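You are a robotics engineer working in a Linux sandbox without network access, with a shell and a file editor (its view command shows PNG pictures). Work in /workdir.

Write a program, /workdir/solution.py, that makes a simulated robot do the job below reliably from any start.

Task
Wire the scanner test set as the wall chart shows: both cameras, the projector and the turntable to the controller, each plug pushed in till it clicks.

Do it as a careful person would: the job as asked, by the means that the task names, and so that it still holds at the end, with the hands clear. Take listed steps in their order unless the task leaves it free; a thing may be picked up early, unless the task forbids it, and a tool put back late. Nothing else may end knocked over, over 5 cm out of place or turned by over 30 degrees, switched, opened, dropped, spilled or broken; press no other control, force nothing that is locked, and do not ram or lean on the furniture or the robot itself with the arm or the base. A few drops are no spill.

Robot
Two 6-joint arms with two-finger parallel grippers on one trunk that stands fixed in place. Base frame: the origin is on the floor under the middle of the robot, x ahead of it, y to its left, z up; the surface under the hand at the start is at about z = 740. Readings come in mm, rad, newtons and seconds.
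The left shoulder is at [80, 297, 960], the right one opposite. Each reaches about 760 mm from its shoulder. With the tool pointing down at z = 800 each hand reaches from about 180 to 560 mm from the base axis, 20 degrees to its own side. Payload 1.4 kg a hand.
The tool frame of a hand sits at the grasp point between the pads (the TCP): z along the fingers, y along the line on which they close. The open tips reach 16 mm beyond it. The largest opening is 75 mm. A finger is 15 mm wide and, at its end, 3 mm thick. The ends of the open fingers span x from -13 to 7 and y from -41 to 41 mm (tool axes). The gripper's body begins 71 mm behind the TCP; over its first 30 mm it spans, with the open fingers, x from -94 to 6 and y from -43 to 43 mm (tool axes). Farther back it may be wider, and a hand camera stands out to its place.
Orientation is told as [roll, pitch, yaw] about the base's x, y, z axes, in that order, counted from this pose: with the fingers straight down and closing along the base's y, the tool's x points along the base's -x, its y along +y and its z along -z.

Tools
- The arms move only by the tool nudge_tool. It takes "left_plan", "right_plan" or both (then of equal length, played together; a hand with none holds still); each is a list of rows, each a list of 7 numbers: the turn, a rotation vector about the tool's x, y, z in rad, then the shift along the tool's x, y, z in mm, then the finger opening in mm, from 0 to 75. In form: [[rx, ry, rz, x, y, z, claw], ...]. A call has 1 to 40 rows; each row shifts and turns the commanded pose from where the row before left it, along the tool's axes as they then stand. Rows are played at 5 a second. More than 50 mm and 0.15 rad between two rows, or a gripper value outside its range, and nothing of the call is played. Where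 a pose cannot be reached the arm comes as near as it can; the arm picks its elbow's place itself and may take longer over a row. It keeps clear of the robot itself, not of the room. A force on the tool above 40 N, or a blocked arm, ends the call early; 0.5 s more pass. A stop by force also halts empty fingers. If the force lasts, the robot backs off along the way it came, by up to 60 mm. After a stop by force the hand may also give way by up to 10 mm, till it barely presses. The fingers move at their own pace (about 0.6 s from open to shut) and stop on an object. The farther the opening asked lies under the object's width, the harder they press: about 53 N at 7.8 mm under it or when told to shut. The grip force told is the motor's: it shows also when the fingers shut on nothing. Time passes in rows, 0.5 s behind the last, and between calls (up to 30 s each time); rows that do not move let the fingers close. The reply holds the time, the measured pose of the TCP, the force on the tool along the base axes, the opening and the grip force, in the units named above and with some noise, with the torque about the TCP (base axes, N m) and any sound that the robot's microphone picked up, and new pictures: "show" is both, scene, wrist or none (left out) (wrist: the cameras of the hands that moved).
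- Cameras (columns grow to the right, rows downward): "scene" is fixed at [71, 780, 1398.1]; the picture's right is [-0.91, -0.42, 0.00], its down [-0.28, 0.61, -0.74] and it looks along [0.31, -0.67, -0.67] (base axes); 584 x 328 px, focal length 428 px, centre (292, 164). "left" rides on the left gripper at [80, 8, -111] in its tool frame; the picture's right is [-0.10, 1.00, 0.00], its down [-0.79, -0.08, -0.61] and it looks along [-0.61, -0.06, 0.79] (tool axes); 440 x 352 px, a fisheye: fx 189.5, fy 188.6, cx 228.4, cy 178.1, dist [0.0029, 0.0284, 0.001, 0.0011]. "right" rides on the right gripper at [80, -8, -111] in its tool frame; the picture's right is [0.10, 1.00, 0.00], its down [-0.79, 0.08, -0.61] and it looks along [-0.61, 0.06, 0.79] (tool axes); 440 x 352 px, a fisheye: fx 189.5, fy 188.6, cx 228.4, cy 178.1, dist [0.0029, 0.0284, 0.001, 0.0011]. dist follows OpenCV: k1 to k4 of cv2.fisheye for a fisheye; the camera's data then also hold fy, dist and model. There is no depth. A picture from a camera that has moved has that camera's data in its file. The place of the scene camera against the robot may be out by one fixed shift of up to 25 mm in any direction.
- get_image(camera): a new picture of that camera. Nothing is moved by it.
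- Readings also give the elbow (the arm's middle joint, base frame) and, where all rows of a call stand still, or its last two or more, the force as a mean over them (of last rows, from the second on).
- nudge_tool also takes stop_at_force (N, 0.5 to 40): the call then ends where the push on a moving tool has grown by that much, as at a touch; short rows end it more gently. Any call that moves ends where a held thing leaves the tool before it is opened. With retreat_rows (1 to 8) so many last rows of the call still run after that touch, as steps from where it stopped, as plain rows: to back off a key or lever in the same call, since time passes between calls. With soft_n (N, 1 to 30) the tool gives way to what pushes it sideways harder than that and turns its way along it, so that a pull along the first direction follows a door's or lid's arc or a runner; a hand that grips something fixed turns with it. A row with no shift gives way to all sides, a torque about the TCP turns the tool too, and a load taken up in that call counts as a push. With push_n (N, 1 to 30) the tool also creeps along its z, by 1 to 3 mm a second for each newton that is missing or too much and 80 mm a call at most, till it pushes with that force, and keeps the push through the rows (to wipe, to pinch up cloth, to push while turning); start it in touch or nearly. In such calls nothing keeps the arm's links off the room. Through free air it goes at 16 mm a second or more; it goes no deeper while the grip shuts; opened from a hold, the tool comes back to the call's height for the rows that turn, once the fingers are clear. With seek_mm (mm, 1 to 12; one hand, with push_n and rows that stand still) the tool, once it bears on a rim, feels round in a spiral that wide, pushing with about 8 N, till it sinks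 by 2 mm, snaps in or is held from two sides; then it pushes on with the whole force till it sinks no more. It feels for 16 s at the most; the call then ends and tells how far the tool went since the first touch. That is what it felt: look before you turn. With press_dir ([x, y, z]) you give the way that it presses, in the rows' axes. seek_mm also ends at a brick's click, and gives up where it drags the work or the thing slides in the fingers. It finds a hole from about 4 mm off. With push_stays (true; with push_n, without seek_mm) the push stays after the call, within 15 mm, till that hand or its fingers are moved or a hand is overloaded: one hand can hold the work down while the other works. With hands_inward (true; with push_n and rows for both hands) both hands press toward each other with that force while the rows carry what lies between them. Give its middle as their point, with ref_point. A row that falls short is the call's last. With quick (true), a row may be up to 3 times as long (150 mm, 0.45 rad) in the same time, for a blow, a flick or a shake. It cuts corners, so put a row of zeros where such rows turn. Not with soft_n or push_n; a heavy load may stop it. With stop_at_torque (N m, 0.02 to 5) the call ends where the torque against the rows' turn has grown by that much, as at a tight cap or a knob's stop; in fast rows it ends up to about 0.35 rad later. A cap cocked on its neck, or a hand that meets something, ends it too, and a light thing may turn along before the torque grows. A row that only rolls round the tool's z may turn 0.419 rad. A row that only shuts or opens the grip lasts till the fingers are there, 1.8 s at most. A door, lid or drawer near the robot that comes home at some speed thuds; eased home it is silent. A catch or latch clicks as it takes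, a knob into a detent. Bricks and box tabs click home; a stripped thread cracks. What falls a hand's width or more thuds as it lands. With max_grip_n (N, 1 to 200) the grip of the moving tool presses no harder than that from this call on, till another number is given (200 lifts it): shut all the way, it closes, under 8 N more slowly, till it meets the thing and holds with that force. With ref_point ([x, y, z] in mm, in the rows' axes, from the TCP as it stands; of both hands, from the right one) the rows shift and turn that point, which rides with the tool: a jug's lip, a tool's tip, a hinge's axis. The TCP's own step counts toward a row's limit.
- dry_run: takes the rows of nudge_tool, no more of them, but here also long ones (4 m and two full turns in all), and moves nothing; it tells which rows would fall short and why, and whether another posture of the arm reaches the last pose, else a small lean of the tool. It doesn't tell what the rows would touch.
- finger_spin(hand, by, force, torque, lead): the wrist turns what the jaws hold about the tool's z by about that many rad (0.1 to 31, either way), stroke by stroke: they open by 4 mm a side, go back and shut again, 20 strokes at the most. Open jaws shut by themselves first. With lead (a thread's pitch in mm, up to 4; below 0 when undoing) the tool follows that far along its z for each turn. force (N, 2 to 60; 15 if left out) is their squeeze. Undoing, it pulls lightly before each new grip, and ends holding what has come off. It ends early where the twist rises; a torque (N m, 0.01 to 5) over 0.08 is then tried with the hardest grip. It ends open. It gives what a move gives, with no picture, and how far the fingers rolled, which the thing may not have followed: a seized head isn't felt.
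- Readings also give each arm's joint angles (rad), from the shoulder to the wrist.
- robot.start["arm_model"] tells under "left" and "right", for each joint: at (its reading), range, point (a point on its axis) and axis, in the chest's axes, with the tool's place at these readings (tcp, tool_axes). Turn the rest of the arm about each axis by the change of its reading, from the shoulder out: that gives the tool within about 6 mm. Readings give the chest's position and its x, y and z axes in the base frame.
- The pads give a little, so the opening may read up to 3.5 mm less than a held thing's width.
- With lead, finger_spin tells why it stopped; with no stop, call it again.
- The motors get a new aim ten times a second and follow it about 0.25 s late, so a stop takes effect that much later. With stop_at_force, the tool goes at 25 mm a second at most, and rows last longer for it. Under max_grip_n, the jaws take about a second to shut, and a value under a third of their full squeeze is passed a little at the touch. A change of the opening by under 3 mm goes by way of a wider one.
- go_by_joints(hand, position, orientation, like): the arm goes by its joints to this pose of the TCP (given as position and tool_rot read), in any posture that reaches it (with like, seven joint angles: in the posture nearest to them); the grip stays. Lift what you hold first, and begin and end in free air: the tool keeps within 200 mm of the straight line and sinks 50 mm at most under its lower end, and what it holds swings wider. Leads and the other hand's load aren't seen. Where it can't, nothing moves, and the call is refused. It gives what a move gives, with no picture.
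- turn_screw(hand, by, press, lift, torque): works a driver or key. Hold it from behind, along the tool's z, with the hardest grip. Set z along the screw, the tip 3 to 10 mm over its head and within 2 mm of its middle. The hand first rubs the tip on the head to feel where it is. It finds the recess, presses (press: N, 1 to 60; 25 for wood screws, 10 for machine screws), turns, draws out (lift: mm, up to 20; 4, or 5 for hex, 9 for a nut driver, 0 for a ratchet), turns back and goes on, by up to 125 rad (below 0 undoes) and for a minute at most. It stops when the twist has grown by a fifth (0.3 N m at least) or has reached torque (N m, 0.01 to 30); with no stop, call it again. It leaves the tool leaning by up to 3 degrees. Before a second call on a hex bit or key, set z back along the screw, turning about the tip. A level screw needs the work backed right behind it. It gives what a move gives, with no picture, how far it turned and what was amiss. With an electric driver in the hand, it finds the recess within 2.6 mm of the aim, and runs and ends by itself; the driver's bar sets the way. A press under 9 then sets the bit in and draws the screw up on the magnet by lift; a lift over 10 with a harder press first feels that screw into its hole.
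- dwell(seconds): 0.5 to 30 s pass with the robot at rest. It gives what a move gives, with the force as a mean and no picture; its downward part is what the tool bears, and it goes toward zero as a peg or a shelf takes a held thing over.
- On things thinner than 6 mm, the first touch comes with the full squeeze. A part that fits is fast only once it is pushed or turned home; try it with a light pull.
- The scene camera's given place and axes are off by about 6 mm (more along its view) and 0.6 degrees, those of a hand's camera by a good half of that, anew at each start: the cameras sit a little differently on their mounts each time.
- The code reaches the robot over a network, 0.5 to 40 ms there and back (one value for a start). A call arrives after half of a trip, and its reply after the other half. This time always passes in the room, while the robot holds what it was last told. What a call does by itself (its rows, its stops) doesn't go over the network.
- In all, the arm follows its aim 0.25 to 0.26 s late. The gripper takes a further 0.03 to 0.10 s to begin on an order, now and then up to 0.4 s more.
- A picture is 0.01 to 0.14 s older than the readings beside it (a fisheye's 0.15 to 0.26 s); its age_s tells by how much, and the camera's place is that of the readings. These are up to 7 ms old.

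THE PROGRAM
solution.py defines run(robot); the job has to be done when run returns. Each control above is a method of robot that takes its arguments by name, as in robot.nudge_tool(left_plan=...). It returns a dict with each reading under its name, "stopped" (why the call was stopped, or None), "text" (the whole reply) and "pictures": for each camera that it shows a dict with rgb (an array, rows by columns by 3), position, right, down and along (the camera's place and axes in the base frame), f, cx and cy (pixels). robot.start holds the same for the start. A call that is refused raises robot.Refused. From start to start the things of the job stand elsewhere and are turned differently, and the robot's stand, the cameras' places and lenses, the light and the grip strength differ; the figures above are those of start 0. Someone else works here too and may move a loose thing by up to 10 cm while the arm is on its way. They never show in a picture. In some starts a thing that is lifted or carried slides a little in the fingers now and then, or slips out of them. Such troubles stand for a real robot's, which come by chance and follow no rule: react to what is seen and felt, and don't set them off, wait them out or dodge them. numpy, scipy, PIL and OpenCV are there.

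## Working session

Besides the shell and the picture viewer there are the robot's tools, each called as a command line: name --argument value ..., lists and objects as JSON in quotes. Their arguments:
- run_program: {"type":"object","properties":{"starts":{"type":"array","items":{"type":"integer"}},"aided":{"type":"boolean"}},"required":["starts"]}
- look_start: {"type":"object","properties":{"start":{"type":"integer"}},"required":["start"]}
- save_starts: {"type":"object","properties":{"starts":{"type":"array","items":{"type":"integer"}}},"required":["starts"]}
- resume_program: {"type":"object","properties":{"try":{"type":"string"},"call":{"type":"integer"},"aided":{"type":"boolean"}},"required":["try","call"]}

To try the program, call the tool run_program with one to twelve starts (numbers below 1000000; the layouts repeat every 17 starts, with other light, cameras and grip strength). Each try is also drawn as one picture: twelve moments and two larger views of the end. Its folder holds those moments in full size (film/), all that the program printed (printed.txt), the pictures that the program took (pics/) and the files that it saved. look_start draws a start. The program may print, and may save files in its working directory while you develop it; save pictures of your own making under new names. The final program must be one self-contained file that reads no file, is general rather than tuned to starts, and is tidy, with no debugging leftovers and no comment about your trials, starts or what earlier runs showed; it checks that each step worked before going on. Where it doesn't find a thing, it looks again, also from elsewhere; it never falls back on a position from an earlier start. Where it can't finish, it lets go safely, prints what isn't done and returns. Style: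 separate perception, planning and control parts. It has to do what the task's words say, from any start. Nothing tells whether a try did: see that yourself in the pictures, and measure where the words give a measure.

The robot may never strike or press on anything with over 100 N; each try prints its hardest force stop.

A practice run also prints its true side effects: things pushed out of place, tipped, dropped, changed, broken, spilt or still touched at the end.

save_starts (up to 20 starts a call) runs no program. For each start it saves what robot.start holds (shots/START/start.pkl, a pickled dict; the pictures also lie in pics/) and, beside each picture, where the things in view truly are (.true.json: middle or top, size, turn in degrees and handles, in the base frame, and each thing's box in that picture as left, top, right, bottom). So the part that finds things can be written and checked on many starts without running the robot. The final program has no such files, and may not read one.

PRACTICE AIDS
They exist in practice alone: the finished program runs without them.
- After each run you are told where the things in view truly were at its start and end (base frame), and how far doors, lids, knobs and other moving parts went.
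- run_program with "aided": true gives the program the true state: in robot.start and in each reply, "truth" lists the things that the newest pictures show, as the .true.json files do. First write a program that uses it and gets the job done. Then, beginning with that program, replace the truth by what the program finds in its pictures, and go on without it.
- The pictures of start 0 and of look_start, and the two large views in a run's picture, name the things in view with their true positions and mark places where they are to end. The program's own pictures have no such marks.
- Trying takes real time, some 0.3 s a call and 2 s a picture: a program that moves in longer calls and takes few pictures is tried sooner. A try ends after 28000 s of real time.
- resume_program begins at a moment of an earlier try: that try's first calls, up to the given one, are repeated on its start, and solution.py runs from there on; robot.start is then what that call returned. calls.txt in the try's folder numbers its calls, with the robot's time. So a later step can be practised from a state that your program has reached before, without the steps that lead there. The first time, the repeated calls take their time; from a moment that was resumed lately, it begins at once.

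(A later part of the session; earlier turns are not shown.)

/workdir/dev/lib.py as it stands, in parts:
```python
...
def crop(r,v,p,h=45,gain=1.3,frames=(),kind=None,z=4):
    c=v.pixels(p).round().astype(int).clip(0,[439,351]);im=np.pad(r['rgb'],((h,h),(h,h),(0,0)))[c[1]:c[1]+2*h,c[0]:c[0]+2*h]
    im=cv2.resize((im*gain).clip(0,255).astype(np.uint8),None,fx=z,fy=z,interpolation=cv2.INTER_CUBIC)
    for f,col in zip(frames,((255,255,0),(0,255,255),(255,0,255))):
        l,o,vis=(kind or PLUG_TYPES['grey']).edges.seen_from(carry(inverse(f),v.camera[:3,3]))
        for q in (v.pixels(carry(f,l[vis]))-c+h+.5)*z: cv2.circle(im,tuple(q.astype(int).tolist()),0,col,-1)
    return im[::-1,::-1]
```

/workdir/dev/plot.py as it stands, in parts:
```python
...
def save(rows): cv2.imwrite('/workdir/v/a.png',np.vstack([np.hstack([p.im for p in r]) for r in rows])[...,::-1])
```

View /workdir/v/final29.png

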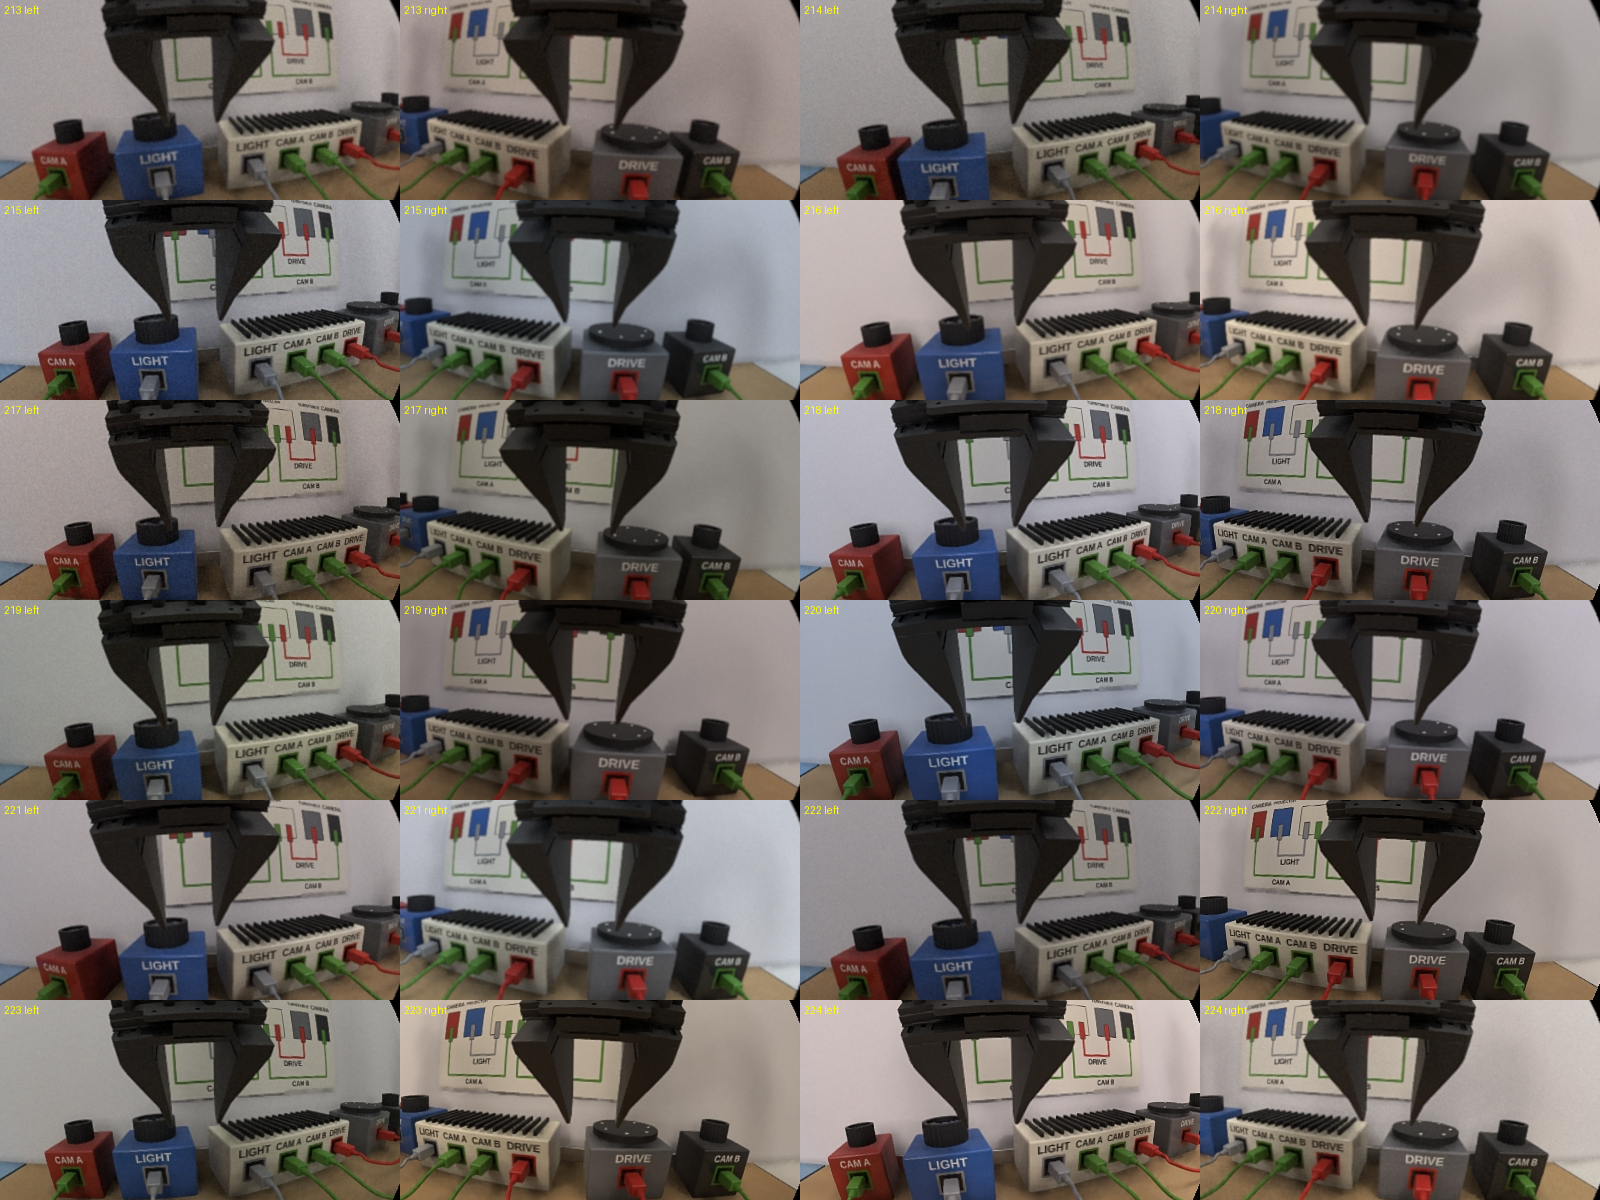

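View /workdir/runs/029_start219/film.png

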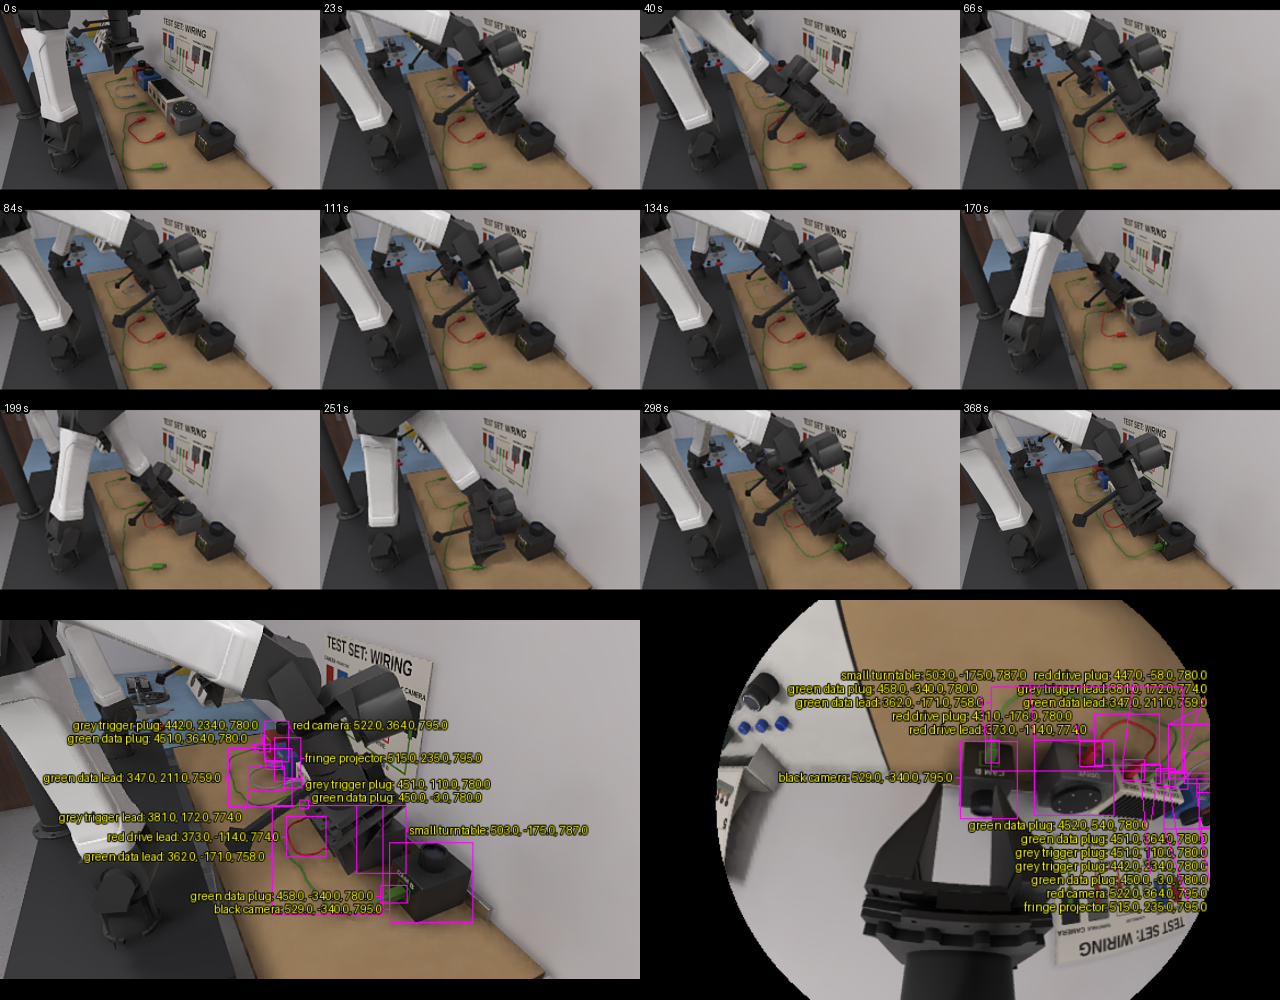

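run_program --starts '[225,226,227,228,229]'

```text
start 225: the program ran to its end; ended at 347 s after 321 calls; force stops 0; side effects: none; picture: runs/030_start225/film.png
truly, at the start (base frame, mm): green data lead middle [275.0, 293.0, 743.0]; green data plug middle [393.0, 141.0, 748.0], turned -83.0 degrees; green data plug middle [352.0, 470.0, 748.0], turned -83.0 degrees; grey trigger lead middle [317.0, 279.0, 744.0]; grey trigger plug middle [384.0, 215.0, 748.0], turned -87.0 degrees; grey trigger plug middle [377.0, 351.0, 748.0], turned -87.0 degrees; red drive lead middle [312.0, -71.0, 744.0]; red drive plug middle [363.0, 6.0, 748.0], turned -81.0 degrees; red drive plug middle [386.0, -128.0, 748.0], turned -80.0 degrees; green data lead middle [266.0, -79.0, 743.0]; green data plug middle [390.0, 68.0, 748.0], turned -100.0 degrees; green data plug middle [335.0, -259.0, 748.0], turned -100.0 degrees; fringe projector middle [510.0, 342.0, 795.0], turned -81.0 degrees; small turntable middle [522.0, -95.0, 787.0], turned -95.0 degrees; scan controller middle [529.0, 120.0, 784.0], turned -90.0 degrees; red camera middle [520.0, 492.0, 795.0], turned -86.0 degrees
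truly, at the end (base frame, mm): green data lead middle [360.0, 315.0, 758.0]; green data plug middle [459.0, 148.0, 780.0], turned -90.0 degrees; green data plug middle [449.0, 488.0, 780.0], turned -87.0 degrees; grey trigger lead middle [382.0, 260.0, 773.0]; grey trigger plug middle [456.0, 203.0, 780.0], turned -89.0 degrees; grey trigger plug middle [438.0, 331.0, 780.0], turned -81.0 degrees; red drive lead middle [388.0, -24.0, 774.0]; red drive plug middle [457.0, 36.0, 780.0], turned -90.0 degrees; red drive plug middle [450.0, -90.0, 780.0], turned -94.0 degrees; green data lead middle [365.0, -82.0, 758.0]; green data plug middle [459.0, 92.0, 780.0], turned -90.0 degrees; green data plug middle [452.0, -245.0, 780.0], turned -81.0 degrees; fringe projector middle [510.0, 342.0, 795.0], turned -81.0 degrees; red camera middle [520.0, 492.0, 795.0], turned -86.0 degrees; black camera middle [522.0, -234.0, 795.0], turned -81.0 degrees; camera lens middle [340.0, -615.0, 765.0], turned -90.0 degrees
All eight plugs are home.

start 226: the program ran to its end; ended at 329 s after 296 calls; force stops 0; side effects: none; picture: runs/030_start226/film.png
truly, at the start (base frame, mm): green data lead middle [356.0, 149.0, 743.0]; green data plug middle [475.0, -22.0, 748.0], turned -85.0 degrees; green data plug middle [447.0, 309.0, 748.0], turned -85.0 degrees; grey trigger lead middle [374.0, 66.0, 744.0]; grey trigger plug middle [462.0, 34.0, 748.0], turned -63.0 degrees; grey trigger plug middle [401.0, 155.0, 748.0], turned -63.0 degrees; red drive lead middle [387.0, -193.0, 744.0]; red drive plug middle [441.0, -118.0, 748.0], turned -83.0 degrees; red drive plug middle [459.0, -253.0, 748.0], turned -83.0 degrees; green data lead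 middle [289.0, -188.0, 743.0]; green data plug middle [391.0, -25.0, 748.0], turned -91.0 degrees; green data plug middle [383.0, -356.0, 748.0], turned -91.0 degrees; small turntable middle [574.0, -237.0, 787.0], turned -83.0 degrees; fringe projector middle [554.0, 197.0, 795.0], turned -89.0 degrees; scan controller middle [579.0, -30.0, 784.0], turned -90.0 degrees; black camera middle [561.0, -379.0, 795.0], turned -90.0 degrees
truly, at the end (base frame, mm): green data lead middle [397.0, 168.0, 758.0]; green data plug middle [508.0, -2.0, 780.0], turned -90.0 degrees; green data plug middle [502.0, 323.0, 780.0], turned -82.0 degrees; grey trigger lead middle [432.0, 122.0, 774.0]; grey trigger plug middle [506.0, 54.0, 780.0], turned -90.0 degrees; grey trigger plug middle [481.0, 196.0, 780.0], turned -88.0 degrees; red drive lead middle [442.0, -183.0, 775.0]; red drive plug middle [506.0, -114.0, 780.0], turned -90.0 degrees; red drive plug middle [502.0, -246.0, 780.0], turned -83.0 degrees; green data lead middle [399.0, -218.0, 758.0]; green data plug middle [508.0, -58.0, 780.0], turned -90.0 degrees; green data plug middle [489.0, -379.0, 780.0], turned -89.0 degrees; black camera middle [561.0, -379.0, 795.0], turned -90.0 degrees; red camera middle [571.0, 334.0, 795.0], turned -81.0 degrees; small turntable middle [574.0, -238.0, 787.0], turned -83.0 degrees; fringe projector middle [554.0, 197.0, 795.0], turned -89.0 degrees
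All eight plugs are home.

start 227: the program ran to its end; ended at 340 s after 310 calls; force stops 0; side effects: none; picture: runs/030_start227/film.png
truly, at the start (base frame, mm): green data lead middle [307.0, 162.0, 743.0]; green data plug middle [432.0, 15.0, 748.0], turned -80.0 degrees; green data plug middle [375.0, 342.0, 748.0], turned -80.0 degrees; grey trigger lead middle [378.0, 152.0, 744.0]; grey trigger plug middle [432.0, 76.0, 748.0], turned -98.0 degrees; grey trigger plug middle [450.0, 211.0, 748.0], turned -98.0 degrees; red drive lead middle [349.0, -159.0, 745.0]; red drive plug middle [411.0, -89.0, 748.0], turned -89.0 degrees; red drive plug middle [413.0, -226.0, 748.0], turned -88.0 degrees; green data lead middle [344.0, -201.0, 743.0]; green data plug middle [446.0, -38.0, 748.0], turned -91.0 degrees; green data plug middle [437.0, -370.0, 748.0], turned -91.0 degrees; fringe projector middle [559.0, 174.0, 795.0], turned -94.0 degrees; small turntable middle [563.0, -251.0, 787.0], turned -102.0 degrees; scan controller middle [565.0, -24.0, 784.0], turned -89.0 degrees; black camera middle [569.0, -387.0, 795.0], turned -85.0 degrees
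truly, at the end (base frame, mm): green data lead middle [404.0, 167.0, 758.0]; green data plug middle [493.0, 3.0, 780.0], turned -89.0 degrees; green data plug middle [509.0, 330.0, 780.0], turned -90.0 degrees; grey trigger lead middle [422.0, 119.0, 775.0]; grey trigger plug middle [490.0, 59.0, 780.0], turned -89.0 degrees; grey trigger plug middle [486.0, 179.0, 780.0], turned -94.0 degrees; red drive lead middle [427.0, -167.0, 774.0]; red drive plug middle [494.0, -109.0, 780.0], turned -90.0 degrees; red drive plug middle [492.0, -237.0, 780.0], turned -101.0 degrees; green data lead middle [406.0, -228.0, 758.0]; green data plug middle [494.0, -53.0, 780.0], turned -89.0 degrees; green data plug middle [498.0, -394.0, 780.0], turned -85.0 degrees; black camera middle [569.0, -387.0, 795.0], turned -85.0 degrees; red camera middle [579.0, 330.0, 795.0], turned -90.0 degrees; small turntable middle [563.0, -251.0, 787.0], turned -101.0 degrees; fringe projector middle [559.0, 174.0, 795.0], turned -94.0 degrees
grey plug for LIGHT on the controller: it slid in the fingers
All eight plugs are home.

start 228: the program ran to its end; ended at 328 s after 308 calls; force stops 0; side effects: none; picture: runs/030_start228/film.png
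truly, at the start (base frame, mm): green data lead middle [236.0, 190.0, 743.0]; green data plug middle [344.0, 30.0, 748.0], turned -87.0 degrees; green data plug middle [324.0, 362.0, 748.0], turned -87.0 degrees; grey trigger lead middle [329.0, 190.0, 744.0]; grey trigger plug middle [357.0, 101.0, 748.0], turned -116.0 degrees; grey trigger plug middle [416.0, 224.0, 748.0], turned -116.0 degrees; red drive lead middle [315.0, -128.0, 744.0]; red drive plug middle [391.0, -76.0, 748.0], turned -103.0 degrees; red drive plug middle [361.0, -208.0, 748.0], turned -103.0 degrees; green data lead middle [294.0, -194.0, 743.0]; green data plug middle [373.0, -18.0, 748.0], turned -83.0 degrees; green data plug middle [410.0, -348.0, 748.0], turned -83.0 degrees; fringe projector middle [523.0, 228.0, 795.0], turned -84.0 degrees; scan controller middle [519.0, 8.0, 784.0], turned -96.0 degrees; small turntable middle [506.0, -199.0, 787.0], turned -86.0 degrees; red camera middle [523.0, 356.0, 795.0], turned -95.0 degrees
truly, at the end (base frame, mm): green data lead middle [351.0, 211.0, 758.0]; green data plug middle [451.0, 43.0, 780.0], turned -96.0 degrees; green data plug middle [452.0, 363.0, 780.0], turned -95.0 degrees; grey trigger lead middle [385.0, 159.0, 773.0]; grey trigger plug middle [455.0, 98.0, 780.0], turned -95.0 degrees; grey trigger plug middle [451.0, 220.0, 780.0], turned -85.0 degrees; red drive lead middle [374.0, -136.0, 775.0]; red drive plug middle [438.0, -69.0, 780.0], turned -95.0 degrees; red drive plug middle [434.0, -205.0, 780.0], turned -86.0 degrees; green data lead middle [351.0, -168.0, 758.0]; green data plug middle [445.0, -13.0, 780.0], turned -95.0 degrees; green data plug middle [457.0, -325.0, 780.0], turned -88.0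 degrees; black camera middle [527.0, -323.0, 795.0], turned -89.0 degrees; red camera middle [523.0, 356.0, 795.0], turned -95.0 degrees; small turntable middle [506.0, -199.0, 787.0], turned -86.0 degrees; fringe projector middle [523.0, 228.0, 795.0], turned -84.0 degrees
All eight plugs are home.

start 229: the program ran to its end; ended at 318 s after 289 calls; force stops 0; side effects: none; picture: runs/030_start229/film.png
truly, at the start (base frame, mm): green data lead middle [288.0, 277.0, 743.0]; green data plug middle [358.0, 97.0, 748.0], turned -100.0 degrees; green data plug middle [410.0, 426.0, 748.0], turned -99.0 degrees; grey trigger lead middle [397.0, 145.0, 744.0]; grey trigger plug middle [466.0, 81.0, 748.0], turned -86.0 degrees; grey trigger plug middle [456.0, 217.0, 748.0], turned -86.0 degrees; red drive lead middle [391.0, -132.0, 744.0]; red drive plug middle [438.0, -52.0, 748.0], turned -77.0 degrees; red drive plug middle [468.0, -185.0, 748.0], turned -77.0 degrees; green data lead middle [350.0, -152.0, 743.0]; green data plug middle [445.0, 16.0, 748.0], turned -89.0 degrees; green data plug middle [450.0, -316.0, 748.0], turned -89.0 degrees; camera lens middle [390.0, -665.0, 765.0], turned -90.0 degrees; scan controller middle [572.0, 80.0, 784.0], turned -88.0 degrees; fringe projector middle [570.0, 284.0, 795.0], turned -97.0 degrees; black camera middle [558.0, -280.0, 795.0], turned -91.0 degrees
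truly, at the end (base frame, mm): green data lead middle [405.0, 265.0, 758.0]; green data plug middle [500.0, 105.0, 780.0], turned -88.0 degrees; green data plug middle [505.0, 436.0, 780.0], turned -82.0 degrees; grey trigger lead middle [434.0, 230.0, 775.0]; grey trigger plug middle [495.0, 161.0, 780.0], turned -88.0 degrees; grey trigger plug middle [497.0, 294.0, 780.0], turned -97.0 degrees; red drive lead middle [443.0, -80.0, 775.0]; red drive plug middle [503.0, -7.0, 780.0], turned -87.0 degrees; red drive plug middle [507.0, -150.0, 780.0], turned -89.0 degrees; green data lead middle [396.0, -114.0, 758.0]; green data plug middle [502.0, 49.0, 780.0], turned -87.0 degrees; green data plug middle [487.0, -279.0, 781.0], turned -91.0 degrees; red camera middle [575.0, 446.0, 795.0], turned -82.0 degrees; fringe projector middle [570.0, 284.0, 795.0], turned -97.0 degrees; black camera middle [558.0, -280.0, 795.0], turned -91.0 degrees; camera lens middle [390.0, -665.0, 765.0], turned -90.0 degrees
All eight plugs are home.
```

```bash
cd /workdir && cmp solution.py runs/030_start229/solution.py && echo same
python - <<'E'
import glob,numpy as np
from PIL import Image,ImageDraw
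tiles=[]
for d in sorted(glob.glob('runs/030_*')):
    row=[]
    for s in('left','right'):
        f=sorted(glob.glob(d+f'/pics/*{s}.png'))[-1]
        im=Image.open(f).convert('RGB').rotate(180).crop((0,160,440,340));ImageDraw.Draw(im).text((4,4),d[-3:]+' '+s,fill='yellow');row.append(np.array(im))
    tiles.append(np.hstack(row))
Image.fromarray(np.vstack(tiles)).save('v/final30.png')
E
```

```text
same
```

View /workdir/v/final30.png

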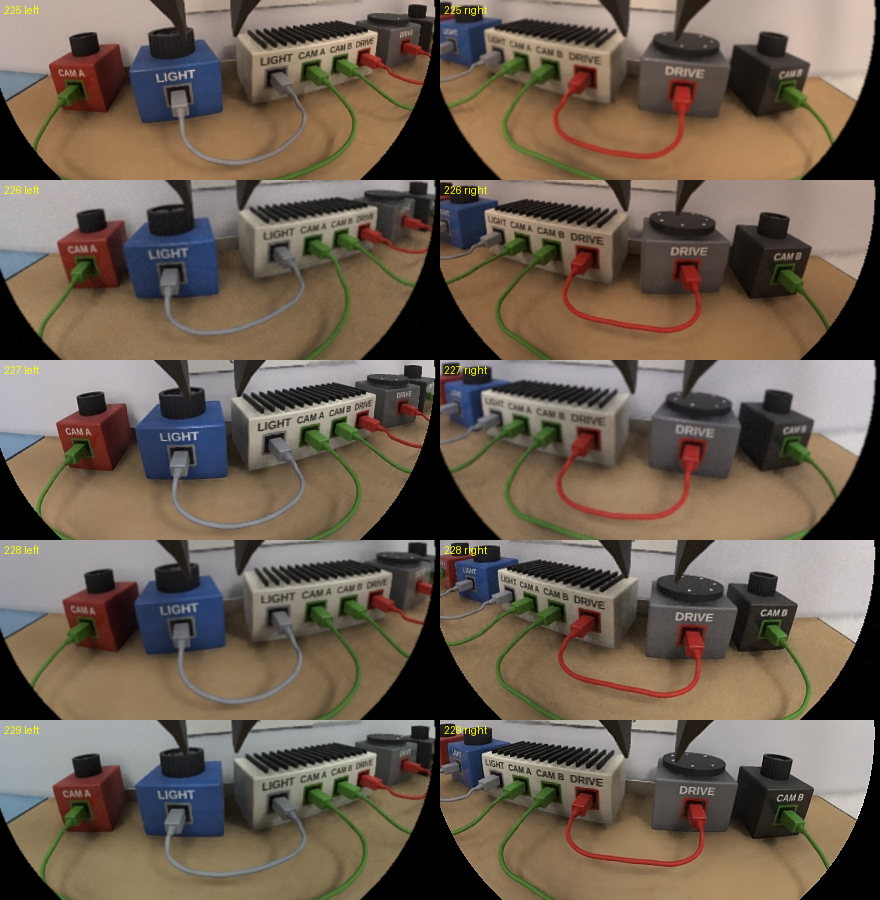

